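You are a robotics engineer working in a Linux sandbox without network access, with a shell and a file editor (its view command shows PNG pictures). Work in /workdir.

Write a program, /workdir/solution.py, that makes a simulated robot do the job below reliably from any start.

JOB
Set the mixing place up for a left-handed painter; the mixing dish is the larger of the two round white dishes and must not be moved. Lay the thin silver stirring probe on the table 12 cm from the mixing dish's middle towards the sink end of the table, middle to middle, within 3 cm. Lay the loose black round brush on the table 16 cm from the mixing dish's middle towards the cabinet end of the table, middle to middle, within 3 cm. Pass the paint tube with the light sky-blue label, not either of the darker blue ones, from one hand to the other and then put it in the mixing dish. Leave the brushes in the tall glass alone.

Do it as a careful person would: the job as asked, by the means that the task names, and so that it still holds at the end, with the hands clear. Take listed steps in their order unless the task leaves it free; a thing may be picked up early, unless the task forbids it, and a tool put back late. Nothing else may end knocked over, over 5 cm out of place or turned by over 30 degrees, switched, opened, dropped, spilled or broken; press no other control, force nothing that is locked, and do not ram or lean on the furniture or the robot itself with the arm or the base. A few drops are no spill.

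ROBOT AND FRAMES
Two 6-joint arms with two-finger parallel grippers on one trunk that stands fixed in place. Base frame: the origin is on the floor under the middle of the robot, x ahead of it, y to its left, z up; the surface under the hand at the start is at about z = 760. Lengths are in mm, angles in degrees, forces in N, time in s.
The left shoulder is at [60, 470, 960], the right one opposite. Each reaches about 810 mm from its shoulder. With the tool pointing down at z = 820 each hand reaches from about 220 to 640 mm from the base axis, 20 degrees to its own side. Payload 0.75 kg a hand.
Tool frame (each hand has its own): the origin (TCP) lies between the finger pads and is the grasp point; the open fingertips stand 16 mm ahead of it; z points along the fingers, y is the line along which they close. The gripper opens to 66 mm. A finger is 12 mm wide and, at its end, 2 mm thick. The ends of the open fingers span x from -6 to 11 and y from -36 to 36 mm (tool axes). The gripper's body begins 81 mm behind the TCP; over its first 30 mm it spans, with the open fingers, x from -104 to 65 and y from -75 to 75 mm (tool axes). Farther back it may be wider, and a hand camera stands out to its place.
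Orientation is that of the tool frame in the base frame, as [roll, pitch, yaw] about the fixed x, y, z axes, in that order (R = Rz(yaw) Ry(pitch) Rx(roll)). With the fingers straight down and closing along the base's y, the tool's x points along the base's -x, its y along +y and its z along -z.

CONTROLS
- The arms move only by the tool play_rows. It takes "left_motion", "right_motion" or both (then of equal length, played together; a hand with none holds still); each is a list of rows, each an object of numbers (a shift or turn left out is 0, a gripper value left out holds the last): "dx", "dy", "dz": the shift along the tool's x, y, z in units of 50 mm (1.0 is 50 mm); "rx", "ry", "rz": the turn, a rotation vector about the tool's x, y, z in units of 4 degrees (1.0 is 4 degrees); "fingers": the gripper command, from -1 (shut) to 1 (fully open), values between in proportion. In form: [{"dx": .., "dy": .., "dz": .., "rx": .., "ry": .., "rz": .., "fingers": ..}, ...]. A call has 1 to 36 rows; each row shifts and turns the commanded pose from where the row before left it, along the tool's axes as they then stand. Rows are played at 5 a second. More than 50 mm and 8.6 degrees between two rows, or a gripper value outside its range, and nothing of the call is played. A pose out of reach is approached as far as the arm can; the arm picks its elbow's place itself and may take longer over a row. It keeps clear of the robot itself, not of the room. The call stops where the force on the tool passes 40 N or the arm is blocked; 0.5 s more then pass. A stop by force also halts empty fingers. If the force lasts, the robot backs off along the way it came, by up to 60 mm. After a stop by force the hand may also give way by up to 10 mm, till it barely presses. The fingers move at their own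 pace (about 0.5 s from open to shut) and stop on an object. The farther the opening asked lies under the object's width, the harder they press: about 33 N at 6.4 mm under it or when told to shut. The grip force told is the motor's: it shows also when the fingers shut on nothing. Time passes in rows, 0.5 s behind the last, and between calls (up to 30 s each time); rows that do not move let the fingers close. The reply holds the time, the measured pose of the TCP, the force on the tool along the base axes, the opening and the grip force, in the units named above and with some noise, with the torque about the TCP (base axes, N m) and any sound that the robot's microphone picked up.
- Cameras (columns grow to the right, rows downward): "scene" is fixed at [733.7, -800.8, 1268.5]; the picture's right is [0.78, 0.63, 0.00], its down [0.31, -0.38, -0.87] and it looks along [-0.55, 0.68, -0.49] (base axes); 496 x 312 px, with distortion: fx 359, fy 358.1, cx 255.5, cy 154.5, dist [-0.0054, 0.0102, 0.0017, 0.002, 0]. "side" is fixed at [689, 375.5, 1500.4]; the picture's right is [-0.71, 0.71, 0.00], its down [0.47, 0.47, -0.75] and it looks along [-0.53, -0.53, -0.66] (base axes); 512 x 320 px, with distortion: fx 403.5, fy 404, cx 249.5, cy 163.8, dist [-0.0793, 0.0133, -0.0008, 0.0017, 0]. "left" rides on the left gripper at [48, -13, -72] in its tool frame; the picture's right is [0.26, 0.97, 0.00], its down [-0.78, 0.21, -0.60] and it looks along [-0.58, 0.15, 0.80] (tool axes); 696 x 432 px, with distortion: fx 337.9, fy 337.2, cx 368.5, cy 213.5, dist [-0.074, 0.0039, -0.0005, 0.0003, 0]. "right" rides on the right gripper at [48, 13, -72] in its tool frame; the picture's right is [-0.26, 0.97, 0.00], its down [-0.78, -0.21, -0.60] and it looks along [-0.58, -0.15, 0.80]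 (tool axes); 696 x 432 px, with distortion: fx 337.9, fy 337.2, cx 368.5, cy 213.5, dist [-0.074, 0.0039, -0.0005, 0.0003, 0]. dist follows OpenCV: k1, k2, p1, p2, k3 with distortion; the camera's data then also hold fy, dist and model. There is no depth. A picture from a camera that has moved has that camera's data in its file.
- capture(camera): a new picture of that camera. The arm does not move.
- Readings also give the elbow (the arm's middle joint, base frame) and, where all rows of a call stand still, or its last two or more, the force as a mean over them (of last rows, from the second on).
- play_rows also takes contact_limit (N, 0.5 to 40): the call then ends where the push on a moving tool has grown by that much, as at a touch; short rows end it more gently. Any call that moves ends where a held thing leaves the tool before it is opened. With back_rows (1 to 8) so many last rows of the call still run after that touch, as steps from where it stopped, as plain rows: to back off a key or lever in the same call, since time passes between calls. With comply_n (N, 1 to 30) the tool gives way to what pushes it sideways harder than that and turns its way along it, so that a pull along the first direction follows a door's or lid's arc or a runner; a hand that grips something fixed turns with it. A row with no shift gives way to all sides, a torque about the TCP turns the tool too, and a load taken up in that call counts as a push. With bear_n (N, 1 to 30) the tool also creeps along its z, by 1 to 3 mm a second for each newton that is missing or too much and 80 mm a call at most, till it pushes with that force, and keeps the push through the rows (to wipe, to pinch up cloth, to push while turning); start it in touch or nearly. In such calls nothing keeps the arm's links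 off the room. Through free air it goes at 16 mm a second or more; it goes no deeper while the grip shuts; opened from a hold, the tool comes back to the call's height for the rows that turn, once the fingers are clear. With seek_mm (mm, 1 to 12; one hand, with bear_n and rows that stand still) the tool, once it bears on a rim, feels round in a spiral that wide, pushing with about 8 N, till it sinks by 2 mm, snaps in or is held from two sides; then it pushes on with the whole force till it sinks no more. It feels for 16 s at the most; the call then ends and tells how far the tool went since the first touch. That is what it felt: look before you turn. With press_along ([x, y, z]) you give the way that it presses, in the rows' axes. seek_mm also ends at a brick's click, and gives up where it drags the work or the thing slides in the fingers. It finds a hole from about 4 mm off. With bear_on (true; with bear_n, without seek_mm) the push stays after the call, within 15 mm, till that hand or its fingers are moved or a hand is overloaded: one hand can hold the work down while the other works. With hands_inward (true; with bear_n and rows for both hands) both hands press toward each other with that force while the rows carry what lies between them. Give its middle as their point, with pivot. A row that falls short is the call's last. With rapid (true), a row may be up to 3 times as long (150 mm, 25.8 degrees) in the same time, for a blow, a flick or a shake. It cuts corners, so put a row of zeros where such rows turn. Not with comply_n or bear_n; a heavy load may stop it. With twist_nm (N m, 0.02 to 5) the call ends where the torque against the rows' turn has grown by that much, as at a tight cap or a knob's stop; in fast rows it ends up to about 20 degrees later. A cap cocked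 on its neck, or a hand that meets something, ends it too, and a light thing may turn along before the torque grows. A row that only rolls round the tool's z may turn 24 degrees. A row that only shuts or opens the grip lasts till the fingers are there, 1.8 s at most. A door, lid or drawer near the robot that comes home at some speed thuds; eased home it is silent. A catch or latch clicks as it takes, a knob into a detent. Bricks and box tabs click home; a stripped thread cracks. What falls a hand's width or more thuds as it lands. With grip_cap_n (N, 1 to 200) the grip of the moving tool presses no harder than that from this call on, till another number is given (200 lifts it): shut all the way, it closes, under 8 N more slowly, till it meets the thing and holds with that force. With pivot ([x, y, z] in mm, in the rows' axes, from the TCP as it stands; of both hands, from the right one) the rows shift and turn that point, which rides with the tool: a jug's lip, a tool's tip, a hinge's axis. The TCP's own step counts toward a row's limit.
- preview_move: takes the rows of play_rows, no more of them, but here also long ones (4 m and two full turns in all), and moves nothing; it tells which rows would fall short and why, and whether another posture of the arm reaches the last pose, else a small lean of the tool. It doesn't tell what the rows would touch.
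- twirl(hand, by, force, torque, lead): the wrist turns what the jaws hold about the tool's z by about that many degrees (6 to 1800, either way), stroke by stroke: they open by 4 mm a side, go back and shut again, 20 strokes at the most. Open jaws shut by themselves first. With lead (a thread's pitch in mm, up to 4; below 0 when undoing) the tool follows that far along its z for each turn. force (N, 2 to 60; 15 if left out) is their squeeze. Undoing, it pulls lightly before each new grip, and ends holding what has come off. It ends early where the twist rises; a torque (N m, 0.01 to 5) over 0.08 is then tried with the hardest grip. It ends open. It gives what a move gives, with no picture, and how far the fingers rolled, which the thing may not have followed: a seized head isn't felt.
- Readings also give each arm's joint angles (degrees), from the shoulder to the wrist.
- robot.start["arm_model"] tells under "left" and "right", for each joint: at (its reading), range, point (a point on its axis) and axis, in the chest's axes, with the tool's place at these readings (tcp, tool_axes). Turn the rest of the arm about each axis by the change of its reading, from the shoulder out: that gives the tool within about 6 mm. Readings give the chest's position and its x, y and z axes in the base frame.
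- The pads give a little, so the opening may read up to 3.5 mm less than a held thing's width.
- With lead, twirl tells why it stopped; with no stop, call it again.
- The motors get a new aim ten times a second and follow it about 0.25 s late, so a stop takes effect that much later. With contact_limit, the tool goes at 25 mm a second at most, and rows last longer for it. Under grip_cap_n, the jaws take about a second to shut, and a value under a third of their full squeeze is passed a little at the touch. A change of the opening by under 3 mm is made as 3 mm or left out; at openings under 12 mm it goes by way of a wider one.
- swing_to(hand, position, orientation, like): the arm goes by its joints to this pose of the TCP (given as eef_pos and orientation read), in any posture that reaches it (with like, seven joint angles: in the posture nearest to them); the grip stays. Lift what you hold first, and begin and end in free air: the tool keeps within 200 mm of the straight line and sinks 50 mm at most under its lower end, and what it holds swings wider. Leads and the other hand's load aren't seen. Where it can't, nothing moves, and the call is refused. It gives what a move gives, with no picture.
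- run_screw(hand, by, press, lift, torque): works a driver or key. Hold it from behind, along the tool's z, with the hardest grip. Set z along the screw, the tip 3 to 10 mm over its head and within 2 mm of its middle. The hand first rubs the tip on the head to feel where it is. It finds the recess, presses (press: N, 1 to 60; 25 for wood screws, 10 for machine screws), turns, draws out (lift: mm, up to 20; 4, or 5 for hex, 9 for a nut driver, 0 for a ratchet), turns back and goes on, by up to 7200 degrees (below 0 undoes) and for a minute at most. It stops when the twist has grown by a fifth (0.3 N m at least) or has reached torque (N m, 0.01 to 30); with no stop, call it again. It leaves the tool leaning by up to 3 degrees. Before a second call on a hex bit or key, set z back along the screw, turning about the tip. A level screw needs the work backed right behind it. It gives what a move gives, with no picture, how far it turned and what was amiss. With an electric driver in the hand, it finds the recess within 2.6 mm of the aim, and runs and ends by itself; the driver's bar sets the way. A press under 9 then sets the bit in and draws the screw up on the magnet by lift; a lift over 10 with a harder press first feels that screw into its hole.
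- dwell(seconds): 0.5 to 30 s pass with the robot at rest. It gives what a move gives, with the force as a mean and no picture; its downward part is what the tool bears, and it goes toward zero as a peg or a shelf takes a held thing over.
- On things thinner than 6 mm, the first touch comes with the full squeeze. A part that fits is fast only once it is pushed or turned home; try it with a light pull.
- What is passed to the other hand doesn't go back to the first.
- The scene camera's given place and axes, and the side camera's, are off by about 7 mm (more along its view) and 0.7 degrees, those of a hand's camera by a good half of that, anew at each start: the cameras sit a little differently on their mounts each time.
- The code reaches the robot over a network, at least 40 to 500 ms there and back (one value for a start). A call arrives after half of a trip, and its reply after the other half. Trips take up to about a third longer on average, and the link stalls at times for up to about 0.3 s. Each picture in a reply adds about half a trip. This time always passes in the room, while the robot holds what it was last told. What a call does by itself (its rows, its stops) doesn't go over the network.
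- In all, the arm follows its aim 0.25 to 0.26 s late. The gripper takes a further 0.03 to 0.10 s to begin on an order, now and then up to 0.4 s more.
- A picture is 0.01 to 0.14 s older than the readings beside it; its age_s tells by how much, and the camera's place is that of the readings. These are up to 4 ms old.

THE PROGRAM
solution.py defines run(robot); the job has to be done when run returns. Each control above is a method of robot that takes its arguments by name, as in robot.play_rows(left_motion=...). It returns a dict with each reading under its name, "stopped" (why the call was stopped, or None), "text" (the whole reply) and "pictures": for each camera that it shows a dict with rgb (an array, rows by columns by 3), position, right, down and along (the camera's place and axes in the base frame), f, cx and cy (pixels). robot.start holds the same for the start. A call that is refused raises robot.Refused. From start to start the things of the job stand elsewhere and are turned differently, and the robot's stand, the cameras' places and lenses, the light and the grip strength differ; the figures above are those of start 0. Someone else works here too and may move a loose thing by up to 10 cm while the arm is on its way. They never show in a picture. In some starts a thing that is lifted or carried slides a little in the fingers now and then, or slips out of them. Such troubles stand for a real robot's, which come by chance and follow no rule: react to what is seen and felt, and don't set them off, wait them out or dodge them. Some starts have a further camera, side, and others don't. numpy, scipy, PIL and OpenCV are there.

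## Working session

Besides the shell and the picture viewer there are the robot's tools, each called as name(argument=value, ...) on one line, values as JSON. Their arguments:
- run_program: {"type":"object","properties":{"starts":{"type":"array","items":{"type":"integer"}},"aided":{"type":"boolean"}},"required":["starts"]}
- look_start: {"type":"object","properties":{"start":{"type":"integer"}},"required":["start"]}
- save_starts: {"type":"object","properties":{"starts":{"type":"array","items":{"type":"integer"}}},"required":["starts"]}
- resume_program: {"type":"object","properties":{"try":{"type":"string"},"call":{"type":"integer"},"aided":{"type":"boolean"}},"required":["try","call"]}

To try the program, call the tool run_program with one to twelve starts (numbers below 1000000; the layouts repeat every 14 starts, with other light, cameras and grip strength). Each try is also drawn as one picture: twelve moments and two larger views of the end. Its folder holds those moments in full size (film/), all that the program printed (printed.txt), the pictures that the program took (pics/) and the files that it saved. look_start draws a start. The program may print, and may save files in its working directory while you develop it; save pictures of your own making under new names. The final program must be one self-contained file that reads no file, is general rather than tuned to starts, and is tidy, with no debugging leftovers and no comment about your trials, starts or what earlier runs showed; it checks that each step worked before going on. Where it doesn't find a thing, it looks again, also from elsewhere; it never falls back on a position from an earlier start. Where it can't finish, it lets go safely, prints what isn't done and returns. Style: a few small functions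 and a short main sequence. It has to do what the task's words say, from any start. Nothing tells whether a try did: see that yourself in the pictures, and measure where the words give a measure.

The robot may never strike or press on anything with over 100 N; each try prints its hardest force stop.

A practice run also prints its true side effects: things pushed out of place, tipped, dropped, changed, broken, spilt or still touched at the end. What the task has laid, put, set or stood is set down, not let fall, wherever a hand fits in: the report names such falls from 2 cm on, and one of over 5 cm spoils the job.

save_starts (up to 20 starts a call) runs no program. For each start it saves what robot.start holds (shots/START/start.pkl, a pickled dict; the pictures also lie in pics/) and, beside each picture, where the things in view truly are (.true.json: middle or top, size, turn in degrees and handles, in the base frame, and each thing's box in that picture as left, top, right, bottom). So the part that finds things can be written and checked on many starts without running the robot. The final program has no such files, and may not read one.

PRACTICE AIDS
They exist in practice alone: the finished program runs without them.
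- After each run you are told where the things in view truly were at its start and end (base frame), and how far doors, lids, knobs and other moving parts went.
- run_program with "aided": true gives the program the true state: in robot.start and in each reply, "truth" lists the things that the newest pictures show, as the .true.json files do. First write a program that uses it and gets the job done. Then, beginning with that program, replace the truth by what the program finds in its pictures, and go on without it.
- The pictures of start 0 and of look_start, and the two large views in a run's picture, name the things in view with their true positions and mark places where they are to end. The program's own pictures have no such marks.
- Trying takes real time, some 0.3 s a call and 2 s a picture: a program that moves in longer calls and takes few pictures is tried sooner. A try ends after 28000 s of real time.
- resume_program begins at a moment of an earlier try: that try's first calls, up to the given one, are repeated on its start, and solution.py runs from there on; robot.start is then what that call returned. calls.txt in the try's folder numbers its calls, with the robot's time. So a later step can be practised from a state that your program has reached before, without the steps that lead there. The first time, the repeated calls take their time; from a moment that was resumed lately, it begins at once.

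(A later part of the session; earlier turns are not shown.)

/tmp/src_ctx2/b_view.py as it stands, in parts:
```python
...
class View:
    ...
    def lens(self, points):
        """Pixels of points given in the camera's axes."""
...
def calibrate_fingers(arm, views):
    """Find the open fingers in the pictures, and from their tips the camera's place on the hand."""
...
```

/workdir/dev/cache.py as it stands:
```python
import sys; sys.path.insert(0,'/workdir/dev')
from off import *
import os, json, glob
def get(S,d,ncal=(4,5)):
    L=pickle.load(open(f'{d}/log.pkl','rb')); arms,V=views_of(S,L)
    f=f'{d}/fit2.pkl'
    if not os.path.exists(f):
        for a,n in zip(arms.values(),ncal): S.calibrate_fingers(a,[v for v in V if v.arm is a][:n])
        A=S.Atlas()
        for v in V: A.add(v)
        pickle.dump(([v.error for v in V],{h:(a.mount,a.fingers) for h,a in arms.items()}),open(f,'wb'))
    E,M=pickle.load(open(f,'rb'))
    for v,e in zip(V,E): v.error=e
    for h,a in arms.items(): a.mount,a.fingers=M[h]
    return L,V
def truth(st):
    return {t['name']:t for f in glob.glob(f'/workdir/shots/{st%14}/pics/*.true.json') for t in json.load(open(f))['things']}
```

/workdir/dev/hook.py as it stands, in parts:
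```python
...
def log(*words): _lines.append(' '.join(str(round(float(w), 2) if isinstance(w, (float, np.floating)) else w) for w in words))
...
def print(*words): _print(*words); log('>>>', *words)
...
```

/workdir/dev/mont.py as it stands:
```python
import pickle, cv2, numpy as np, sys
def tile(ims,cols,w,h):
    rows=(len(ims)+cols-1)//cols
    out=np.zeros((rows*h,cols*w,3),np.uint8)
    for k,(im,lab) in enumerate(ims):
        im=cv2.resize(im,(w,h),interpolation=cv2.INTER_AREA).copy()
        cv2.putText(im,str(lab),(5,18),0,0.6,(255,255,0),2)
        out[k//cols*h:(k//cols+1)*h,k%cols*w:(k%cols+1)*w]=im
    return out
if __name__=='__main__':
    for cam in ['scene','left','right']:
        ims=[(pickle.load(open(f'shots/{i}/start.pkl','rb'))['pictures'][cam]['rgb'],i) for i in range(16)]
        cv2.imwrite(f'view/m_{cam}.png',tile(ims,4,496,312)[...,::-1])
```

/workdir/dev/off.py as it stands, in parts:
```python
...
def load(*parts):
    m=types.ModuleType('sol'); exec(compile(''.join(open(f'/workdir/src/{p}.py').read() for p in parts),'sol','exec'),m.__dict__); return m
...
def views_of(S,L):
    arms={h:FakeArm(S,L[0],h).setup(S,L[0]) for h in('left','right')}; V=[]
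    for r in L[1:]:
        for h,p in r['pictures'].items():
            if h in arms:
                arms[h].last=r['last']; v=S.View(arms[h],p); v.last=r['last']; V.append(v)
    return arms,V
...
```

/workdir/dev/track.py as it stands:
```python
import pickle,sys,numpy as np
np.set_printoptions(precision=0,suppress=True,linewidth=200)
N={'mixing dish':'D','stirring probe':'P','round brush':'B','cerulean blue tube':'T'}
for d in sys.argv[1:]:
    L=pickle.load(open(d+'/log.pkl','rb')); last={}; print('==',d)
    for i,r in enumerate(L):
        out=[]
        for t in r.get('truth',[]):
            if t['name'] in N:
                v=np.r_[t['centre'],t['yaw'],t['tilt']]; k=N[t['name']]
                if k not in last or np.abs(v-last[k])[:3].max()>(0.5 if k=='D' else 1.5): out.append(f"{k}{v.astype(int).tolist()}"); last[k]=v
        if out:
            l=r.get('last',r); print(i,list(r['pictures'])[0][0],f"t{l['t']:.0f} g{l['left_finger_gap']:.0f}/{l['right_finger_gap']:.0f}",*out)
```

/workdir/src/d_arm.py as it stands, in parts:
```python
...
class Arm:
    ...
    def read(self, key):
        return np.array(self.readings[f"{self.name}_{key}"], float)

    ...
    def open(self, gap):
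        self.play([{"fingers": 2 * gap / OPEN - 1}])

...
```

```bash
cd /workdir; python dev/track.py runs/013_start36; cat runs/013_start36/log.txt | tail -150; cat runs/013_start36/printed.txt | tail -30
```

```text
== runs/013_start36
0 s t0 g66/66 P[464, -165, 764, 0, 0] B[455, -315, 764, 0, 1] T[325, -292, 768, -155, 86] D[374, 24, 773, -90, 0]
12 r t46 g66/5 P[464, -163, 844, 0, 2]
13 r t52 g66/5 P[296, -19, 805, -31, 2]
15 r t69 g66/66 P[301, -17, 763, -30, 30]
17 l t85 g5/66 P[301, -16, 834, -31, 2]
18 l t89 g5/66 P[377, 146, 792, -1, 1]
20 l t100 g66/66 P[376, 144, 763, 0, 30]
25 r t138 g66/6 B[455, -312, 844, -1, 33]
26 r t142 g66/6 B[377, -129, 806, 0, 34]
28 r t154 g66/66 B[375, -135, 764, 0, 33]
31 r t173 g66/18 T[321, -294, 841, -155, 85]
32 r t178 g66/18 T[475, -40, 940, 171, 165]
36 r t215 g66/18 T[450, -86, 804, 90, 86]
37 r t225 g66/66 T[453, -90, 768, 90, 86]
39 r t245 g66/66 T[497, -78, 768, -52, 85]
41 r t260 g66/18 T[496, -75, 841, -54, 87]
42 r t267 g66/18 T[474, -32, 940, 10, 158]
45 l t282 g66/18 T[473, -32, 943, 10, 158]
46 l t294 g8/66 T[461, -29, 872, 125, 53]
47 l t298 g8/66 T[356, 49, 837, 121, 51]
49 l t311 g66/66 T[369, 39, 780, 31, 102]
mount left [3.2 7.7 1.3]
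mount right [0. 0. 0.]
survey mixing dish (array([384.5,  26.1]), 180) [0.11, 0.11, 0.97, 0.97]
survey stirring probe (array([ 477.6, -163.3]), 1) [0.11, 0.21, 0.29, 0.11, 0.43, 0.44]
survey round brush (array([ 468.8, -314. ]), 0) [0.23, 0.51, 1.07, 0.91, 1.06, 0.87]
survey sky-blue tube (array([ 339.6, -292.7]), -64) [0.06, 0.63, 0.93, 1.07, 0.93, 1.01]
locate stirring probe [ 478.7 -162.8] 0.47 0.1 1.0
== rod stirring probe [  94.2 -308.9]
pick right stirring probe (-10, 0, 0, 0) 0.0
close [-2.  -0.4] 0.07 0.19 0.75
   approach right [-1.5 -1.4 -2.4] [-1.1 -0.7  4.4]
   eased [-1.5 -1.4 -2.6] [-1.8 -1.   5.5]
gap 5.1 33.2
   lift [4.2 2.4 7.2]
gap right 5.1
carry right [310. -20.] -30 0 9.51
gap right 5.1
dish left [385.3  26.2] 0.2 1.0
   approach right [2.9 3.4 2.9] [2.2 3.6 4.9]
   eased [2.3 2.6 2.8] [-2.  -4.6  1.4]
   lift [ 1.7  2.8 11.3]
locate stirring probe [312.  -14.5] -29.99 0.11 1.0
== rod stirring probe [ -73.4 -160.7]
pick left stirring probe (-22, 0, 0, 0) 0.5
close [ 0.6 -0.2] -0.51 0.29 0.85
   approach left [-2.2  0.   3.5] [ 0.6 -3.3 13.1]
   eased [-2.2  0.   3.4] [-3.2  5.8  6.5]
gap 5.7 33.1
   lift [ 0.3 -3.2  7.6]
gap left 5.1
carry left [385.3 146.2] 0 0 0.0
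gap left 5.1
dish right [385.1  24.5] 0.09 1.0
   approach left [-1.9  1.3  2.4] [-7.9 10.1 11.7]
   eased [-1.7  1.1  2.4] [-5.   5.4  7.6]
   lift [ 2.2 -3.4  9.2]
locate stirring probe [387.2 146.2] 0.0 0.12 1.0
== rod stirring probe [2.1 1.7]
locate round brush [ 468.8 -314. ] 0.01 0.12 1.0
== rod round brush [  83.7 -178.5]
pick right round brush (5, 0, 0, 0) 0.0
close [0. 0.] 0.0 0.14 0.69
   approach right [ 1.2 -0.2  1.2] [4.1 0.4 6.7]
   eased [ 1.  -0.3  0.8] [2.5 0.5 1.4]
gap 0.0 26.0
>>> round brush: the fingers missed the round brush
   lift [ 4.1  1.4 10.6]
locate round brush [ 467.6 -315. ] 0.0 0.13 1.0
== rod round brush [  82.5 -179.5]
pick right round brush (5, 0, 0, 0) 0.0
close [0.  0.7] -0.51 0.13 0.69
   approach right [ 1.8 -0.6 -3.5] [3.8 0.1 5.1]
   eased [ 1.5 -0.7 -3.9] [4.  0.8 5.2]
gap 6.4 32.8
   lift [2.7 1.1 8.4]
gap right 6.4
carry right [ 385.1 -135.5] 0 0 0.0
gap right 6.3
dish left [385.3  26.4] 0.11 1.0
   approach right [ 1.  -1.3 -1.5] [3.1 2.9 5.3]
   eased [ 0.9 -1.4 -1.8] [1.2 1.1 4.5]
   lift [1.7 2.6 7.7]
locate round brush [ 386.9 -134.1] -0.3 0.13 1.0
== rod round brush [ 1.6 -0.5]
locate sky-blue tube [ 339.  -293.4] -63.74 0.09 1.0
pick right sky-blue tube (16, 180, 0, 0) 0.51
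close [0.2 0.1] -0.25 0.11 1.0
   approach right [ 1.   0.3 -2.5] [3.4 1.7 5.6]
   eased [ 0.8  0.1 -2.7] [1.7 1.7 6. ]
gap 18.5 31.2
   lift [5.  3.1 9.4]
gap right 18.4
meeting 490 -50 0 12 25 (16, 180, 0, 0)
gap right 18.1
held [490.9 -47.8 926. ] [-0.  -0.2 -1. ]
   approach left [ 1.  -1.4 -1.3] [-16.3  12.4   3.4]
   eased [ 1.1 -1.9 -0.9] [-14.5  12.1   3.7]
>>> sky-blue tube: the second hand missed the tube
carry right [460. -90.] -180 0 6.75
gap right 18.1
   approach right [-0.1 -1.8 -3.1] [-3.3 -4.5  4.4]
   eased [ 0.1 -1.6 -3.3] [-2.1 -3.1  4.7]
   lift [2.3 2.3 7.2]
locate sky-blue tube [462.9 -89.3] -178.84 0.19 1.0
pick right sky-blue tube (16, 180, 0, 0) 0.0
close [-0.1  0.3] 0.0 0.19 1.0
   approach right [-0.2 -0.8 -0.6] [3.1 4.1 5.5]
   eased [-0.3 -0.9 -1. ] [1.1 1.4 3.6]
gap 18.2 32.9
   lift [2.  2.2 6. ]
stopped right stopped in row 3 (right hand): the held thing left the tool; the commanded pose is now the measured one [450.4 -90.5 849.8]
>>> sky-blue tube: the right hand was stopped: stopped in row 3 (right hand): the held thing left the tool; the commanded pose is now the measured one
locate sky-blue tube [480.4 -78.5] -10.71 0.8 0.87
  find (array([507.1, -78.3]), -139) [(0.17, 1.0), (0.61, 1.0), (0.02, 0.11), (0.02, 0.13), (0.02, 0.11), (0.01, 0.13)]
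pick right sky-blue tube (16, 180, 12, 0) 4.0
close [0.1 0.5] -2.84 0.25 0.92
   approach right [ 1.3  0.2 -2.2] [2.8 2.1 5.5]
   eased [ 1.1  0.1 -2.7] [2.7 1.4 4.5]
gap 18.4 33.8
   lift [1.4 1.6 5.2]
gap right 18.4
meeting 490 -50 0 12 25 (16, 180, 12, 0)
gap right 17.7
held [489.9 -48.3 925.8] [-0.  -0.2 -1. ]
   approach left [ 2.2 -2.7  0.6] [-15.2  12.8   3. ]
   eased [ 2.3 -2.8  0.7] [-14.6  12.3   2.4]
stopped left stopped in row 1 (right hand): the held thing left the tool; the commanded pose is now the measured one [491.9 -43.8 941.7]
gap left 8.2
gap left 7.9
carry left [385.3  26.4] -53.73 0 0.0
gap left 8.0
dish right [384.1  22.5] 0.21 1.0
   approach left [-2.  -0.9 -1.1] [-4.6  5.5  6. ]
   eased [-1.9 -0.9 -1.3] [-4.7  6.7  5.7]
   lift [ 1.5 -3.7  9.9]
locate mixing dish [384.1  25.2] -146.7 0.08 1.0
== tube sky 206.17
goes [2, 2, 3]
locate stirring probe [386.2 145.2] 0.01 0.13 1.0
== rod stirring probe [ 2.1 -0. ]
locate round brush [ 386.6 -135. ] -0.03 0.12 1.0
== rod round brush [ 2.5 -0.2]
locate mixing dish [384.  25.] -146.4 0.07 1.0
== tube sky 205.81
goes [0, 0, 0]
>>> The mixing place is set up.
>>> cpu 61 pics 52 calls 189 t 334.3
round brush: the fingers missed the round brush
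sky-blue tube: the second hand missed the tube
sky-blue tube: the right hand was stopped: stopped in row 3 (right hand): the held thing left the tool; the commanded pose is now the measured one
The mixing place is set up.
cpu 61 pics 52 calls 189 t 334.3
```

```bash
cd /workdir; python dev/track.py runs/013_start34; cat dev/track.py; cat dev/hook.py; cat dev/sheet.py
```

```text
== runs/013_start34
0 s t0 g66/66 P[379, -201, 764, 0, 0] B[363, -330, 764, 0, 1] T[451, -257, 768, -112, 86] D[365, 30, 773, -90, 0]
12 r t57 g66/5 P[378, -201, 835, 0, 0]
13 r t63 g66/5 P[305, -39, 796, -15, 1]
15 r t78 g66/66 P[308, -39, 763, -15, 30]
16 l t88 g66/66 D[437, -6, 773, -94, 0]
17 l t100 g6/66 P[308, -35, 832, -16, 30] D[454, -14, 773, -94, 0]
18 l t105 g6/66 P[365, 156, 792, 0, 30]
20 l t116 g6/66 P[457, 103, 799, -1, 31]
22 l t132 g66/66 P[453, 106, 763, 0, 30]
25 r t155 g66/6 B[360, -329, 834, 0, 11]
26 r t159 g66/6 B[455, -174, 799, 0, 11]
28 r t174 g66/66 B[451, -176, 764, 0, 18]
31 r t195 g66/18 T[450, -255, 840, -111, 87]
32 r t202 g66/18 T[325, -48, 931, 179, 165]
35 l t219 g66/18 T[323, -48, 933, 179, 165]
36 l t235 g18/66 T[325, -39, 851, 28, 95]
37 l t241 g18/66 T[451, -7, 822, 39, 92]
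39 r t258 g66/66 T[447, -6, 780, 39, 101]
import pickle,sys,numpy as np
np.set_printoptions(precision=0,suppress=True,linewidth=200)
N={'mixing dish':'D','stirring probe':'P','round brush':'B','cerulean blue tube':'T'}
for d in sys.argv[1:]:
    L=pickle.load(open(d+'/log.pkl','rb')); last={}; print('==',d)
    for i,r in enumerate(L):
        out=[]
        for t in r.get('truth',[]):
            if t['name'] in N:
                v=np.r_[t['centre'],t['yaw'],t['tilt']]; k=N[t['name']]
                if k not in last or np.abs(v-last[k])[:3].max()>(0.5 if k=='D' else 1.5): out.append(f"{k}{v.astype(int).tolist()}"); last[k]=v
        if out:
            l=r.get('last',r); print(i,list(r['pictures'])[0][0],f"t{l['t']:.0f} g{l['left_finger_gap']:.0f}/{l['right_finger_gap']:.0f}",*out)


# ---- dev hook
import pickle as _pickle, time as _time, traceback as _tb
np.set_printoptions(precision=1, suppress=True, linewidth=200)
class _Spy:
    def __init__(s, robot): s.r = robot; s.start = robot.start; s.Refused = robot.Refused; s.log = [robot.start]; s.last = robot.start; s.calls = []
    def capture(s, **k):
        c = s.r.capture(**k); c['last'] = {a: b for a, b in s.last.items() if a != 'pictures'}; s.log.append(c); return c
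    def __getattr__(s, n):
        def f(**k):
            r = getattr(s.r, n)(**k)
            if 'left_eef_pos' in r: s.last = r
            s.calls.append((n, k, {a: b for a, b in r.items() if a != 'pictures'}, len(s.log)))
            return r
        return f
_lines = []
def log(*words): _lines.append(' '.join(str(round(float(w), 2) if isinstance(w, (float, np.floating)) else w) for w in words))
_print = print
def print(*words): _print(*words); log('>>>', *words)
_run = run
def run(robot):
    spy = _Spy(robot); t = _time.process_time()
    try: _run(spy)
    except Exception: print(_tb.format_exc())
    print('cpu', round(_time.process_time() - t), 'pics', len(spy.log) - 1, 'calls', len(spy.calls), 't', spy.last['t'])
    open('log.txt', 'w').write('\n'.join(_lines) + '\n')
    _pickle.dump(spy.log, open('log.pkl', 'wb')); _pickle.dump(spy.calls, open('calls.pkl', 'wb'))
import sys; sys.path.insert(0,'/workdir/dev')
from mont import *
import os
d=sys.argv[1]; names=sys.argv[2:]
ims=[(cv2.imread(f'{d}/pics/{n}.png'),n) for n in names]
cv2.imwrite('view/sheet.png',tile(ims,3,522,324))
```

```bash
cd /workdir; ls runs/013_start36/pics | grep png | sed -n 28,55p | tr '\n' ' '; cat dev/calls.py
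```

```text
119_right.png 129_right.png 133_right.png 134_left.png 146_right.png 148_right.png 153_right.png 162_right.png 166_right.png 169_left.png 171_left.png 175_left.png 187_right.png 198_right.png 203_right.png 217_right.png 223_right.png 231_right.png 236_right.png 238_left.png 240_left.png 245_left.png 251_left.png 256_left.png 257_right.png 266_left.png 269_left.png 272_right.png import pickle,sys,numpy as np
np.set_printoptions(precision=1,suppress=True,linewidth=200)
C=pickle.load(open(sys.argv[1]+'/calls.pkl','rb'))
lo,hi=(int(a) for a in sys.argv[2:4]) if len(sys.argv)>2 else (0,999)
for i,(n,k,r,p) in enumerate(C):
    if not lo<=i<hi: continue
    h='left' if 'left_motion' in k else 'right'
    if n!='play_rows': print(i,n,r['text'][:150]); continue
    rows=k[h+'_motion']; d=np.sum([[x.get(a,0)*50 for a in('dx','dy','dz')] for x in rows],0)
    print(i,f"t{r['t']:.0f} p{p}",h[0],len(rows),d,rows[0].get('fingers','') and round(rows[0]['fingers'],2),'G' if 'contact_limit' in k else '',np.array(r[h+'_eef_pos']),'F',np.array(r[h+'_ft_force']),'q',np.array(r[h+'_joint angles'])[[1,3,5]],r[h+'_finger_gap'],'STOP' if r['stopped'] else '')
```

```bash
cd /workdir; python dev/sheet.py runs/013_start36 166_right 169_left 171_left 175_left 231_right 236_right 238_left 240_left 245_left 251_left 256_left 257_right; python dev/calls.py runs/013_start36 105 130
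```

```text
105 t173 p31 r 3 [  0.4   9.5 -66.2]   [ 329.2 -315.4  856. ] F [-1.1 -0.2 -9.1] q [  7.  123.6  53.1] 18.4 
106 t174 p32 r 3 [  0.2   4.  -52.6]   [ 329.  -315.9  908.6] F [ 0.4 -0.3 -9.8] q [  0.9 119.3  63.6] 18.4 
107 t178 p32 r 12 [-143.6 -229.8   87.3]   [477.2 -59.9 949.3] F [-14.4  -9.1   3.5] q [39.4 86.5 66.7] 18.1 
108 t178 p32 r 1 [14.2 -2.6  3.1]   [481.2 -57.9 936. ] F [-11.8  -7.4   3.9] q [41.2 86.2 66.2] 18.1 
109 t185 p33 l 24 [-158.1  -78.9  159.3]   [470.3  60.2 959. ] F [-10.2   7.2   3.8] q [35.9 86.  63.8] 66.0 
110 t187 p34 l 2 [ 1.3 -5.8 52.2]   [470.7   9.  947. ] F [-13.    9.6   2.1] q [41.  78.9 58.3] 66.0 
111 t189 p35 l 3 [ 0.6 -2.8 31.8]   [472.7 -21.6 940.9] F [-13.5  11.7   3.4] q [44.9 72.6 55.8] 66.0 
112 t191 p35 l 6 [-0.8 -0.1 28.7]  G [471.9 -49.4 931.4] F [-16.3  12.4   3.4] q [49.  66.7 53.7] 66.0 
113 t192 p35 l 1 [-0.  -0.  -0.3]   [471.9 -49.8 931.8] F [-14.5  12.1   3.7] q [49.1 66.6 53.6] 66.0 
114 t198 p36 l 1 [0 0 0] -1.0  [470.8 -51.7 931.9] F [-4.3  3.6  3.4] q [49.2 66.4 53.7] 36.8 
115 t198 p36 l 1 [0 0 0] 1.0  [471.2 -51.7 931.9] F [-3.2  2.6  3.2] q [49.2 66.4 53.6] 65.8 
116 t200 p36 l 4 [ -0.4   3.5 -68.5]   [473.3  12.4 928.5] F [ 15.1 -10.   -6.5] q [42.9 79.1 58.5] 65.8 
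117 t201 p36 l 2 [18.6  1.2 -7.4]   [472.5  15.7 948.4] F [ 16.4 -10.9  -6.9] q [40.7 79.6 59.4] 65.8 
118 t206 p36 l 24 [ 158.   104.7 -204.4]   [337.3 303.4 988.1] F [11.3 -6.5  1.5] q [ -8.4 114.9  69.4] 65.8 
119 t212 p36 r 20 [70.9 -9.5 39.7]   [433.6 -93.5 842.6] F [20.1 20.4 -3.6] q [47.3 57.8 80.7] 18.1 
120 t213 p36 r 1 [ -0.1  -1.2 -18. ]   [436.1 -94.6 860.4] F [20.2 19.1 -2.2] q [45.1 58.4 80.8] 18.1 
121 t214 p36 r 2 [-2.1  2.2 40. ]   [438.9 -90.4 844.6] F [2.1 3.9 5.1] q [45.1 61.4 75.2] 18.1 
122 t215 p36 r 1 [ 2.6 -3.2 24.4]   [434.2 -92.6 820.5] F [3.7 3.5 4.8] q [47.5 61.7 74.6] 18.1 
123 t216 p37 r 1 [-1.7 -1.2  5.1]   [435.5 -93.9 814.9] F [2.7 4.6 5.2] q [48.1 61.8 74. ] 18.1 
124 t218 p37 r 6 [-2.2  0.8 27.7]  G [435.9 -95.3 785.3] F [-3.3 -4.5  4.4] q [51.1 62.  71.6] 18.1 
125 t218 p37 r 1 [0. 0. 0.]   [436.1 -95.1 785.1] F [-2.1 -3.1  4.7] q [51.1 62.  71.5] 18.1 
126 t219 p37 r 1 [0 0 0] -0.09  [436.1 -94.6 785. ] F [0.  0.7 5.3] q [51.1 62.  71.3] 30.1 
127 t220 p37 r 2 [ -7.7   7.5 -33.5]   [438.4 -92.3 792.1] F [-1.5 -0.8 -8. ] q [50.7 61.5 71.6] 30.1 
128 t222 p37 r 3 [  7.2  -4.7 -67.1]   [436.5 -95.5 858.9] F [-0.7 -0.9 -7.9] q [45.  59.  80.1] 30.1 
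129 t223 p37 r 1 [0 0 0] 1.0  [436.3 -95.6 859.4] F [1.2 1.2 1.9] q [44.9 59.  80.2] 66.0 
```

View /workdir/view/sheet.png

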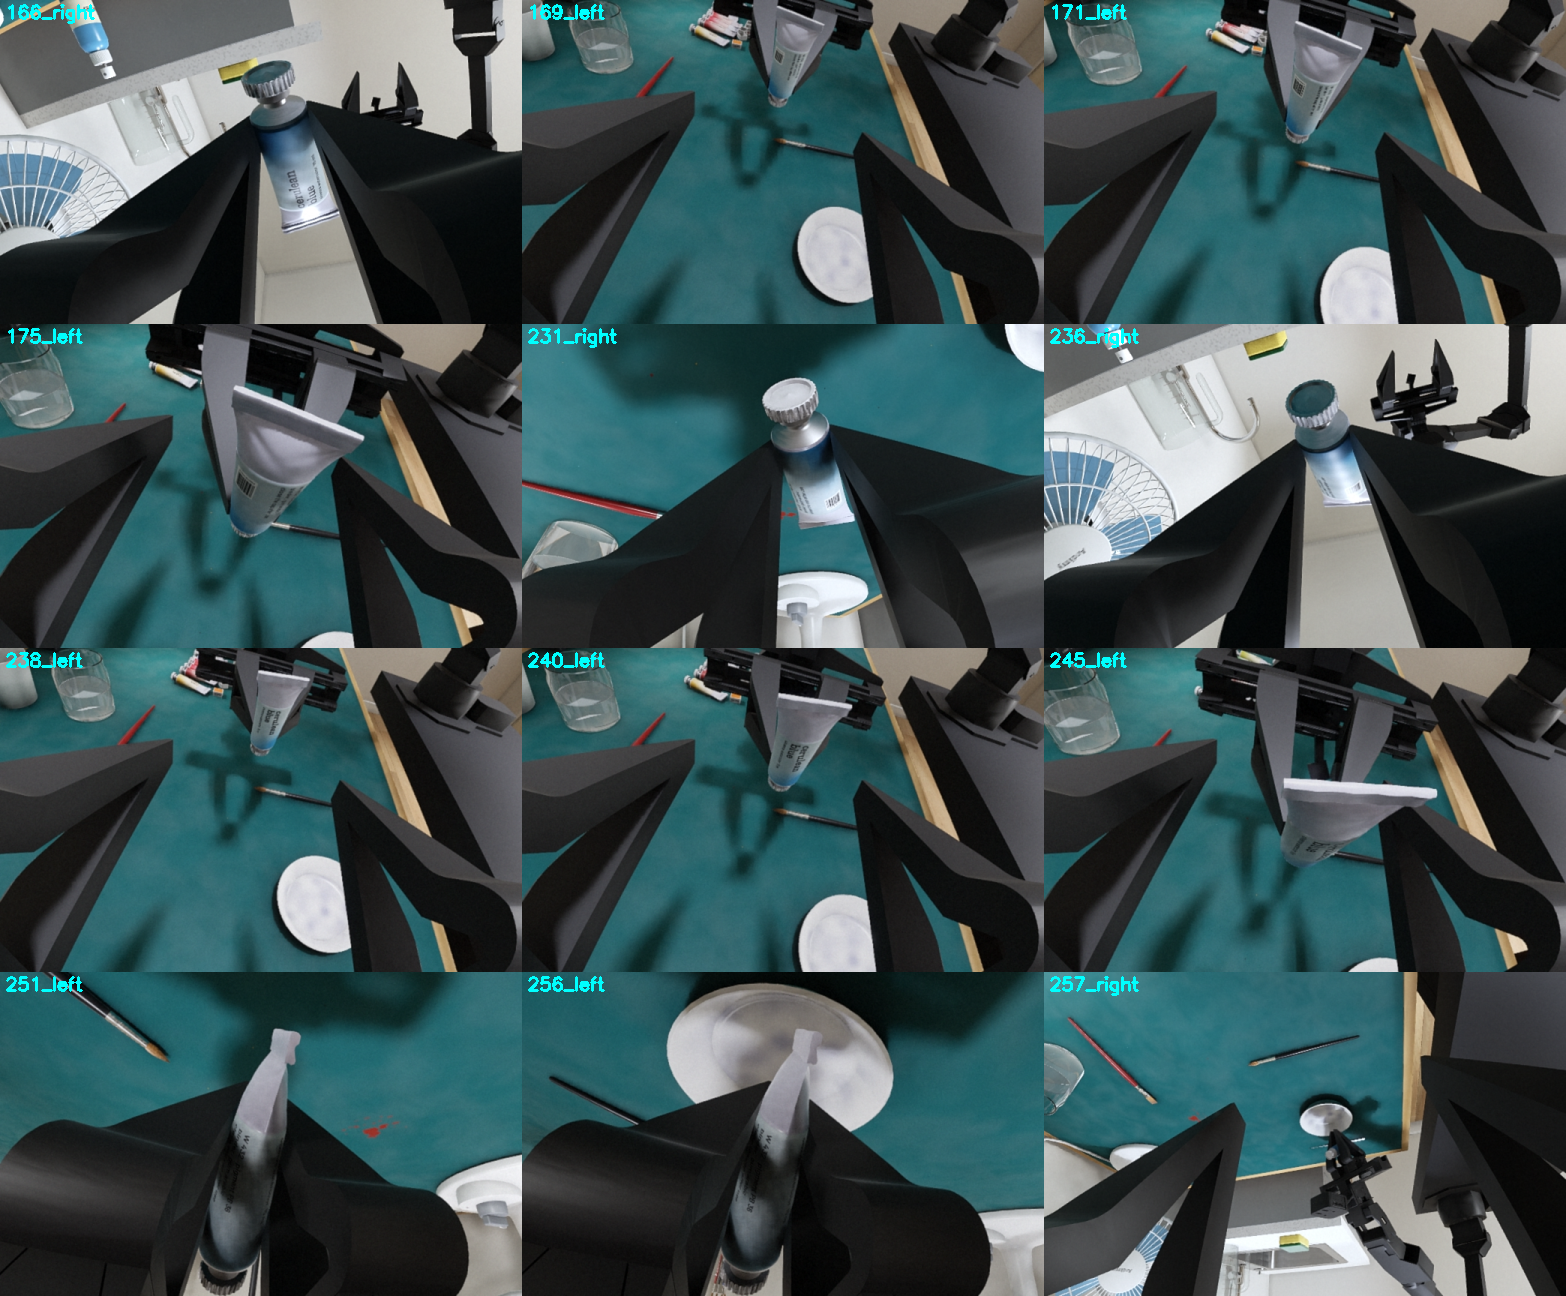

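```bash
cd /workdir; cat > dev/meet_stats.py <<'E'
import pickle,sys,re,numpy as np,glob
np.set_printoptions(precision=1,suppress=True,linewidth=200)
num=lambda s:[float(x) for x in re.findall(r'-?\d+\.?\d*',s)]
for d in sys.argv[1:]:
    try: L=pickle.load(open(d+'/log.pkl','rb')); T=open(d+'/log.txt').read().split('\n')
    except Exception as e: continue
    tr=lambda r,n:next((t for t in r.get('truth',[]) if t['name']==n),None)
    dish=[num(l.split('dish')[1])[:2] for l in T if l.startswith('locate mixing dish')]
    if not dish: continue
    td=[tr(r,'mixing dish') for r in L if tr(r,'mixing dish')][-1]['centre']
    off=np.r_[np.array(dish[-1])-td[:2],0]
    meets=[l for l in T if l.startswith('meeting')]; helds=[num(l) for l in T if l.startswith('held')]
    hi=[];prev=False
    for i,r in enumerate(L):
        t=tr(r,'cerulean blue tube')
        if t:
            up=t['centre'][2]>890
            if up and not prev: hi.append((i,t))
            prev=up
    gaps=[]
    for k,l in enumerate(T):
        if l.startswith('held'): gaps.append(next((m for m in T[k:] if m.startswith('gap') or m.startswith('>>>')),''))
    pk=[l for l in T if l.startswith('pick') and 'tube' in l]
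    for m,h,(i,t),g in zip(meets,helds,hi,gaps):
        print(d[5:],pk[-1].split()[1],m,'| truth-est',np.array(t['centre'])+off-h[:3],'off',off[:2],'tilt',round(t['tilt']),g[:40],[l[6:] for l in T if l.startswith('mount')])
E
python dev/meet_stats.py runs/01[0-3]_*
```

```text
011_start40 right meeting 330 -50 0 12 25 (16, 180, 0, 0) | truth-est [-2.1 -0.3 -0.5] off [-1.9 -2.2] tilt 165 gap left 21.0 ['left [ 5.1 -1.6 -3.4]', 'right [1.6 0.3 0.4]']
011_start42 right meeting 450 -50 0 12 25 (16, 0, 0, 0) | truth-est [-3.1  8.3  5.6] off [-5.8 -2.2] tilt 164 gap left 19.0 ['left [ 7.1 -1.7  2.6]', 'right [-4.5  1.7  5.3]']
011_start44 right meeting 410 -90 0 12 25 (16, 0, 0, 0) | truth-est [-1.3  4.8  4.5] off [ 0.2 -0.7] tilt 165 gap left 19.0 ['left [ 1.7  0.9 -2.8]', 'right [-1.  -1.   1.6]']
011_start46 right meeting 370 -50 0 12 25 (16, 180, 0, 0) | truth-est [0.3 1.7 2.6] off [-3.6  2.3] tilt 164 gap left 19.1 ['left [ 4.1 -1.  -4.9]', 'right [ 0.8  1.1 -0.3]']
011_start49 right meeting 330 -50 0 24 39 (-18, 180, 0, 0) | truth-est [-0.8 -1.4 -2.3] off [-2.1 -4. ] tilt 20 gap left 18.0 ['left [-5.7  3.6  7.2]', 'right [-0.9  1.  -2.5]']
011_start51 right meeting 490 -50 0 12 25 (-18, 180, 0, 0) | truth-est [ 0.1  0.7 -4.4] off [-1.6 -4.4] tilt 8 gap left 17.1 ['left [-0.3  3.7  3. ]', 'right [-0.1 -0.1  4.6]']
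011_start52 right meeting 450 -50 0 12 25 (-18, 180, 0, 0) | truth-est [-1.6  2.1 -2.4] off [ 0.  -0.4] tilt 8 gap left 17.0 ['left [ 4.  -0.3 -0.5]', 'right [ 4.6  0.2 -4.2]']
011_start53 right meeting 290 -50 0 12 25 (-18, 0, 0, 0) | truth-est [-3.2 -1.1 -5.9] off [1.9 1.3] tilt 7 gap left 18.2 ['left [ 6.9 -0.8 -3.8]', 'right [-7.3 -0.2  6.7]']
013_start31 right meeting 330 -90 0 12 25 (16, 0, 0, 0) | truth-est [0.3 2.7 2.4] off [ 0.7 -0.5] tilt 164 gap left 18.3 ['left [1.8 1.5 2.9]', 'right [ 2.7 -1.7 -1.6]']
013_start33 right meeting 330 -50 0 12 32 (16, 0, 0, 0) | truth-est [-1.8  2.6  1.3] off [3.2 0.3] tilt 164 gap left 20.9 ['left [-0.4  3.4  4.4]', 'right [-0.3  4.2 -0.5]']
013_start34 right meeting 330 -50 0 12 25 (16, 0, 0, 0) | truth-est [-4.3  4.1  5.4] off [-0.3  0.3] tilt 165 gap left 18.5 ['left [-6.6  2.5  7.3]', 'right [ 1.4  2.1 -2.8]']
013_start36 right meeting 490 -50 0 12 25 (16, 180, 0, 0) | truth-est [-5.9  8.8 14. ] off [10.  1.] tilt 165 >>> sky-blue tube: the second hand misse ['left [3.2 7.7 1.3]', 'right [0. 0. 0.]']
013_start36 right meeting 490 -50 0 12 25 (16, 180, 12, 0) | truth-est [-5.9 17.3 14.2] off [10.  1.] tilt 158 gap left 8.2 ['left [3.2 7.7 1.3]', 'right [0. 0. 0.]']
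013_start41 right meeting 370 -90 0 12 25 (16, 0, 0, 0) | truth-est [-2.1  4.2  2.3] off [2.8 5. ] tilt 164 gap left 19.8 ['left [-1.3 -2.4  0.7]', 'right [-0.2  2.9 -1.5]']
013_start43 right meeting 290 -50 0 12 25 (16, 180, 0, 0) | truth-est [ 0.3 -0.2 -0.6] off [ 0.2 -2. ] tilt 164 gap left 20.6 ['left [0.7 0.6 1.5]', 'right [-4.1 -0.8  2.5]']
013_start45 right meeting 330 -90 0 12 25 (16, 0, 0, 0) | truth-est [-0.4  3.3  2.5] off [ 0.3 -0.5] tilt 163 gap left 18.2 ['left [ 2.8 -3.3  1.5]', 'right [ 1.8  5.  -7. ]']
013_start47 right meeting 330 -50 0 12 32 (16, 0, 0, 0) | truth-est [-0.9  3.3  3.7] off [3.6 0.2] tilt 165 gap left 19.9 ['left [-1.8  2.5  3. ]', 'right [-2.8 -0.6  1. ]']
013_start48 right meeting 450 -50 0 12 25 (16, 0, 0, 0) | truth-est [-1.5  2.8  1.6] off [0.3 1.2] tilt 164 gap left 21.4 ['left [ 4.  -2.8  1.2]', 'right [-8.4 -3.5  1.1]']
013_start50 right meeting 290 -50 0 12 25 (16, 180, 0, 0) | truth-est [-1.8 -1.1  0.5] off [ 8.7 -0.5] tilt 164 gap left 21.4 ['left [-3.3  0.3  3.6]', 'right [ 1.3 -2.9  3.1]']
013_start54 right meeting 330 -50 0 12 25 (16, 180, 0, 0) | truth-est [-2.2  2.3  2.6] off [-2.1 -3.1] tilt 165 gap left 21.2 ['left [-1.6  1.2  7.7]', 'right [-3.1 -2.  -2.2]']
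013_start63 right meeting 330 -50 0 24 39 (-18, 180, 0, 0) | truth-est [-1.7  0.2 -4.7] off [-2.8 -2.7] tilt 22 gap left 16.9 ['left [ 0.7  2.2 -5.3]', 'right [ 0.1 -0.   3.2]']
```

```bash
cd /workdir; ls dev; cat dev/t7.py | head -60
```

```text
ba.py
cache.py
calls.py
collect.py
crops.py
f2.py
f3.py
fing.py
geo.py
hook.py
hyp.py
ik1.py
kin.py
main1.py
main2.py
meet_stats.py
mont.py
mos.py
o1.py
off.py
sheet.py
summ.py
t1.py
t2.py
t3.py
t4.py
t5.py
t6.py
t7.py
t8.py
tex.py
tex2.py
track.py
import sys; sys.path.insert(0,'/workdir/dev')
from cache import *
S=load('a_head','b_view','c_find','d_arm','e_cell','f_handle','g_job')
class R: pass
for st in range(14):
    r=R(); r.start=pickle.load(open(f'shots/{st}/start.pkl','rb')); c=S.Cell(r); T=truth(st)
    c.ground[...,0]=1
    d=np.array(T['mixing dish']['centre'][:2]); c.places[S.DISH]=S.Place(d,0)
    c.places[S.PROBE]=S.Place(d+[0,120],0); c.places[S.BRUSH]=S.Place(d+[0,-160],0)
    t=T['cerulean blue tube']; pl=c.places[S.TUBE]=S.Place(np.array(t['centre'][:2]),t['yaw']+90)
    t0=time.time(); plans=S.pick_plans(c.right,S.TUBE,pl,c.room(S.TUBE,[0,1]))[:24]
    ms=[S.meeting(c,c.right,p.grip) for p in plans]
    print(st,d,len(plans),''.join('+' if m else '-' for m in ms),round(time.time()-t0,1),plans[0].grip[1:],end=' ')
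    c.right.load=1
    p=next((p for p,m in zip(plans,ms) if m),None)
    if p: m=S.meeting(c,c.right,p.grip); print('     ',c.right.chain.inverse(*m.giving), S.dish_plan(c,c.left,m.take).cost)
```

```bash
cd /workdir; cat dev/cache.py; cat dev/t6.py | head -50; cat dev/mont.py
```

```text
import sys; sys.path.insert(0,'/workdir/dev')
from off import *
import os, json, glob
def get(S,d,ncal=(4,5)):
    L=pickle.load(open(f'{d}/log.pkl','rb')); arms,V=views_of(S,L)
    f=f'{d}/fit2.pkl'
    if not os.path.exists(f):
        for a,n in zip(arms.values(),ncal): S.calibrate_fingers(a,[v for v in V if v.arm is a][:n])
        A=S.Atlas()
        for v in V: A.add(v)
        pickle.dump(([v.error for v in V],{h:(a.mount,a.fingers) for h,a in arms.items()}),open(f,'wb'))
    E,M=pickle.load(open(f,'rb'))
    for v,e in zip(V,E): v.error=e
    for h,a in arms.items(): a.mount,a.fingers=M[h]
    return L,V
def truth(st):
    return {t['name']:t for f in glob.glob(f'/workdir/shots/{st%14}/pics/*.true.json') for t in json.load(open(f))['things']}
from cache import *
S=load('a_head','b_view','c_find')
N={'stirring probe':S.PROBE,'round brush':S.BRUSH,'cerulean blue tube':S.TUBE}
for d in sorted(glob.glob('runs/006_*')):
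    L,V=get(S,d); st=int(d.split('start')[1]); T=truth(st)
    for n,th in N.items():
        p=th.find(V[:9],(200,-650),(600,220)); o=[]
        for q,m,s in th.fits:
            k=min(T,key=lambda k:np.linalg.norm(q.middle-T[k]['centre'][:2])); dd=np.linalg.norm(q.middle-T[k]['centre'][:2])
            if s>.6 and m<.55: o.append(f'{k[:9]} {dd:.0f} a{q.angle:.0f} m{m:.2f}' if dd<70 else f'{q.middle} a{q.angle:.0f} m{m:.2f}')
        print(st,n[:5],'|'.join(o))
import pickle, cv2, numpy as np, sys
def tile(ims,cols,w,h):
    rows=(len(ims)+cols-1)//cols
    out=np.zeros((rows*h,cols*w,3),np.uint8)
    for k,(im,lab) in enumerate(ims):
        im=cv2.resize(im,(w,h),interpolation=cv2.INTER_AREA).copy()
        cv2.putText(im,str(lab),(5,18),0,0.6,(255,255,0),2)
        out[k//cols*h:(k//cols+1)*h,k%cols*w:(k%cols+1)*w]=im
    return out
if __name__=='__main__':
    for cam in ['scene','left','right']:
        ims=[(pickle.load(open(f'shots/{i}/start.pkl','rb'))['pictures'][cam]['rgb'],i) for i in range(16)]
        cv2.imwrite(f'view/m_{cam}.png',tile(ims,4,496,312)[...,::-1])
```

```bash
cd /workdir; cat dev/off.py; cat > dev/t9.py <<'E'
from cache import *
S=load('a_head','b_view','c_find','d_arm')
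import scipy.optimize as so
keep={}
def ls(f,x,**k):
    r=so.least_squares(f,x,**k); keep['r']=r; return r
S.least_squares=ls
for d in sys.argv[1:]:
    L=pickle.load(open(f'{d}/log.pkl','rb')); arms,V=views_of(S,L[:12])
    for a,n in zip(arms.values(),(4,5)):
        own=[v for v in V if v.arm is a][:n]
        ok=S.calibrate_fingers(a,own); r=keep['r']
        print(d[5:],a.name,ok,r.x,r.fun)
        if 'start36' in d:
            im=own[0].picture['rgb'].copy(); im[a.fingers]=im[a.fingers]//2+[100,0,0]
            corners=np.array([[8.7,-33,15],[8.7,33,15]])
            for sh,c in((np.zeros(3),(255,255,0)),(r.x,(0,255,0))):
                for u,v in own[0].lens((corners-sh-a.camera_place)@a.camera_axes): cv2.circle(im,(int(u),int(v)),2,c,-1)
            cv2.imwrite(f'view/f_{a.name}.png',im[...,::-1])
E
python dev/t9.py runs/013_* runs/011_*
```

```text
import sys, pickle, time, types
import numpy as np
np.set_printoptions(precision=1,suppress=True,linewidth=200)
def load(*parts):
    m=types.ModuleType('sol'); exec(compile(''.join(open(f'/workdir/src/{p}.py').read() for p in parts),'sol','exec'),m.__dict__); return m
class FakeArm:
    def __init__(s,S,start,h):
        s.name=h; s.side=1 if h=='left' else -1; s.chain=S.Chain(start['arm_model'][h],np.array(start['chest position'])); s.mount=np.zeros(3)
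    def setup(s,S,start):
        s.last=start; p=start['pictures'][s.name]; pos,ax=s.read_pose(); s.camera_place=(p['position']-pos)@ax; s.camera_axes=ax.T@S.camera_axes(p); return s
    def joints(s): return np.array(s.last[s.name+'_joint angles'])[s.chain.JOINTS]
    def gap(s): return s.last[s.name+'_finger_gap']
    def read_pose(s):
        from scipy.spatial.transform import Rotation
        return np.array(s.last[s.name+'_eef_pos']),Rotation.from_euler('xyz',s.last[s.name+'_orientation'],degrees=True).as_matrix()
def views_of(S,L):
    arms={h:FakeArm(S,L[0],h).setup(S,L[0]) for h in('left','right')}; V=[]
    for r in L[1:]:
        for h,p in r['pictures'].items():
            if h in arms:
                arms[h].last=r['last']; v=S.View(arms[h],p); v.last=r['last']; V.append(v)
    return arms,V
if __name__=='__main__':
    S=load('a_head','b_view')
    for st in sys.argv[1:]:
        L=pickle.load(open(f'runs/005_start{st}/log.pkl','rb')); arms,V=views_of(S,L)
        for a in arms.values(): S.calibrate_fingers(a,[v for v in V if v.arm is a][:4]); print(st,a.name,a.mount)
        A=S.Atlas(); t=time.time(); P=[]
        for v in V: P.append(A.error(v.arm,v.joints)); A.add(v); v.first=v.error.copy()
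        print('time',time.time()-t)
        ms=[np.median(abs(A.landing(V[a],V[a].camera(),r[0])[0]-A.landing(V[b],V[b].camera(),r[1])[0])) for (a,b),r in A.links.items()]
        print('links',len(ms),np.percentile(ms,[50,90,100]).round(2).tolist(),[sum(len(r[0]) for p,r in A.links.items() if k in p) for k in range(len(V))])
        for k,v in enumerate(V):
            n=sum(len(r[0]) for p,r in A.links.items() if k in p)
            if st==sys.argv[1]: print(v.arm.name[0],v.tcp.round(),n,'err',v.error,'innov',v.first-P[k])
        pickle.dump([(v.arm.name,v.joints,v.jacobian,v.error,v.tcp,v.tool,v.last,sum(len(r[0]) for p,r in A.links.items() if k in p)) for k,v in enumerate(V)],open(f'runs/005_start{st}/err.pkl','wb'))
013_start31 left True [1.8 1.5 2.9] [-0.1  0.6  0.2 -0.7  0.2  0.2  0.4]
013_start31 right True [ 2.7 -1.7 -1.6] [-0.1 -0.3  0.1  0.2  0.3 -0.2 -0.2]
013_start33 left True [-0.4  3.4  4.4] [-0.3  1.3  0.3 -1.5 -0.   0.4  0.5]
013_start33 right True [-0.3  4.2 -0.5] [-0.2 -0.8  0.2  0.7 -0.   0.5 -0.1]
013_start34 left True [-6.6  2.5  7.3] [-0.5  2.2  0.6 -2.4 -0.8  0.3  0.9]
013_start34 right True [ 1.4  2.1 -2.8] [-0.3 -0.9  0.2  0.8  0.2  0.3 -0.3]
013_start36 left True [3.2 7.7 1.3] [-0.2  1.   0.3 -1.1  0.4  1.   0.2]Traceback (most recent call last):
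  File "/workdir/dev/t9.py", line 18, in <module>
    for u,v in own[0].lens((corners-sh-a.camera_place)@a.camera_axes): cv2.circle(im,(int(u),int(v)),2,c,-1)
                                                                       ^^^
NameError: name 'cv2' is not defined
```

```bash
cd /workdir; sed -i '1a import cv2' dev/t9.py; python dev/t9.py runs/013_* runs/011_* runs/010_* runs/006_*; python -c "
import cv2,numpy as np
cv2.imwrite('view/sheet.png',np.hstack([cv2.imread('view/f_left.png'),cv2.imread('view/f_right.png')]))"
```

```text
013_start31 left True [1.8 1.5 2.9] [-0.1  0.6  0.2 -0.7  0.2  0.2  0.4]
013_start31 right True [ 2.7 -1.7 -1.6] [-0.1 -0.3  0.1  0.2  0.3 -0.2 -0.2]
013_start33 left True [-0.4  3.4  4.4] [-0.3  1.3  0.3 -1.5 -0.   0.4  0.5]
013_start33 right True [-0.3  4.2 -0.5] [-0.2 -0.8  0.2  0.7 -0.   0.5 -0.1]
013_start34 left True [-6.6  2.5  7.3] [-0.5  2.2  0.6 -2.4 -0.8  0.3  0.9]
013_start34 right True [ 1.4  2.1 -2.8] [-0.3 -0.9  0.2  0.8  0.2  0.3 -0.3]
013_start36 left True [3.2 7.7 1.3] [-0.2  1.   0.3 -1.1  0.4  1.   0.2]
013_start36 right False [-4.3 -4.4 10.3] [-0.2 -1.   0.1  0.9 -0.5 -0.5  1.3]
013_start41 left True [-1.3 -2.4  0.7] [-0.4  1.7  0.5 -1.8 -0.2 -0.3  0.1]
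013_start41 right True [-0.2  2.9 -1.5] [-0.1 -0.3  0.1  0.3 -0.   0.4 -0.2]
013_start43 left True [0.7 0.6 1.5] [-0.1  0.5  0.1 -0.5  0.1  0.1  0.2]
013_start43 right True [-4.1 -0.8  2.5] [-0.1 -0.3  0.1  0.3 -0.5 -0.1  0.3]
013_start45 left True [ 2.8 -3.3  1.5] [-0.   0.1  0.  -0.1  0.4 -0.4  0.2]
013_start45 right True [ 1.8  5.  -7. ] [-0.1 -0.1  0.1  0.1  0.2  0.6 -0.9]
013_start47 left True [-1.8  2.5  3. ] [ 0.   0.1  0.  -0.1 -0.2  0.3  0.4]
013_start47 right True [-2.8 -0.6  1. ] [-0.3 -1.1  0.2  1.  -0.3 -0.1  0.1]
013_start48 left True [ 4.  -2.8  1.2] [-0.1  0.5  0.1 -0.5  0.5 -0.3  0.2]
013_start48 right True [-8.4 -3.5  1.1] [-0.2 -0.9  0.2  0.9 -1.  -0.4  0.1]
013_start50 left True [-3.3  0.3  3.6] [-0.4  1.8  0.5 -2.  -0.4  0.   0.4]
013_start50 right True [ 1.3 -2.9  3.1] [-0.4 -1.8  0.3  1.6  0.2 -0.4  0.4]
013_start54 left True [-1.6  1.2  7.7] [-0.2  1.1  0.3 -1.2 -0.2  0.2  1. ]
013_start54 right True [-3.1 -2.  -2.2] [-0.3 -1.1  0.2  1.  -0.4 -0.2 -0.3]
013_start63 left True [ 0.7  2.2 -5.3] [-0.2  0.7  0.2 -0.8  0.1  0.3 -0.7]
013_start63 right True [ 0.1 -0.   3.2] [-0.1 -0.7  0.1  0.6  0.  -0.   0.4]
011_start40 left True [ 5.1 -1.6 -3.4] [-0.2  0.8  0.3 -0.9  0.6 -0.2 -0.4]
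011_start40 right True [1.6 0.3 0.4] [-0.1 -0.5  0.1  0.4  0.2  0.   0.1]
011_start42 left True [ 7.1 -1.7  2.6] [-0.4  1.5  0.4 -1.7  0.9 -0.2  0.3]
011_start42 right True [-4.5  1.7  5.3] [-0.3 -1.5  0.3  1.3 -0.6  0.2  0.7]
011_start44 left True [ 1.7  0.9 -2.8] [-0.2  0.6  0.2 -0.7  0.2  0.1 -0.4]
011_start44 right True [-1.  -1.   1.6] [-0.3 -1.1  0.2  1.  -0.1 -0.1  0.2]
011_start46 left True [ 4.1 -1.  -4.9] [-0.6  2.3  0.7 -2.5  0.5 -0.1 -0.6]
011_start46 right True [ 0.8  1.1 -0.3] [-0.1 -0.4  0.1  0.4  0.1  0.1 -0. ]
011_start49 left True [-5.7  3.6  7.2] [ 0.1 -0.1 -0.1  0.1 -0.7  0.4  0.9]
011_start49 right True [-0.9  1.  -2.5] [-0.3 -1.2  0.3  1.1 -0.1  0.1 -0.3]
011_start51 left True [-0.3  3.7  3. ] [-0.2  0.9  0.2 -1.  -0.   0.5  0.4]
011_start51 right True [-0.1 -0.1  4.6] [-0.2 -1.   0.2  0.9 -0.  -0.   0.6]
011_start52 left True [ 4.  -0.3 -0.5] [-0.3  1.4  0.4 -1.6  0.5 -0.  -0.1]
011_start52 right True [ 4.6  0.2 -4.2] [-0.3 -1.1  0.3  1.   0.6  0.  -0.5]
011_start53 left True [ 6.9 -0.8 -3.8] [-0.4  1.6  0.5 -1.8  0.9 -0.1 -0.5]
011_start53 right True [-7.3 -0.2  6.7] [-0.2 -1.   0.2  0.9 -0.9 -0.   0.8]
010_start29 left True [-4.3 -2.   4.9] [-0.4  1.9  0.5 -2.1 -0.5 -0.3  0.6]
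010_start29 right True [-1.4 -4.3  9.8] [-0.3 -1.6  0.3  1.4 -0.2 -0.5  1.2]Traceback (most recent call last):
  File "/workdir/dev/t9.py", line 10, in <module>
    L=pickle.load(open(f'{d}/log.pkl','rb')); arms,V=views_of(S,L[:12])
                  ~~~~^^^^^^^^^^^^^^^^^^^^^
FileNotFoundError: [Errno 2] No such file or directory: 'runs/010_start35/log.pkl'
```

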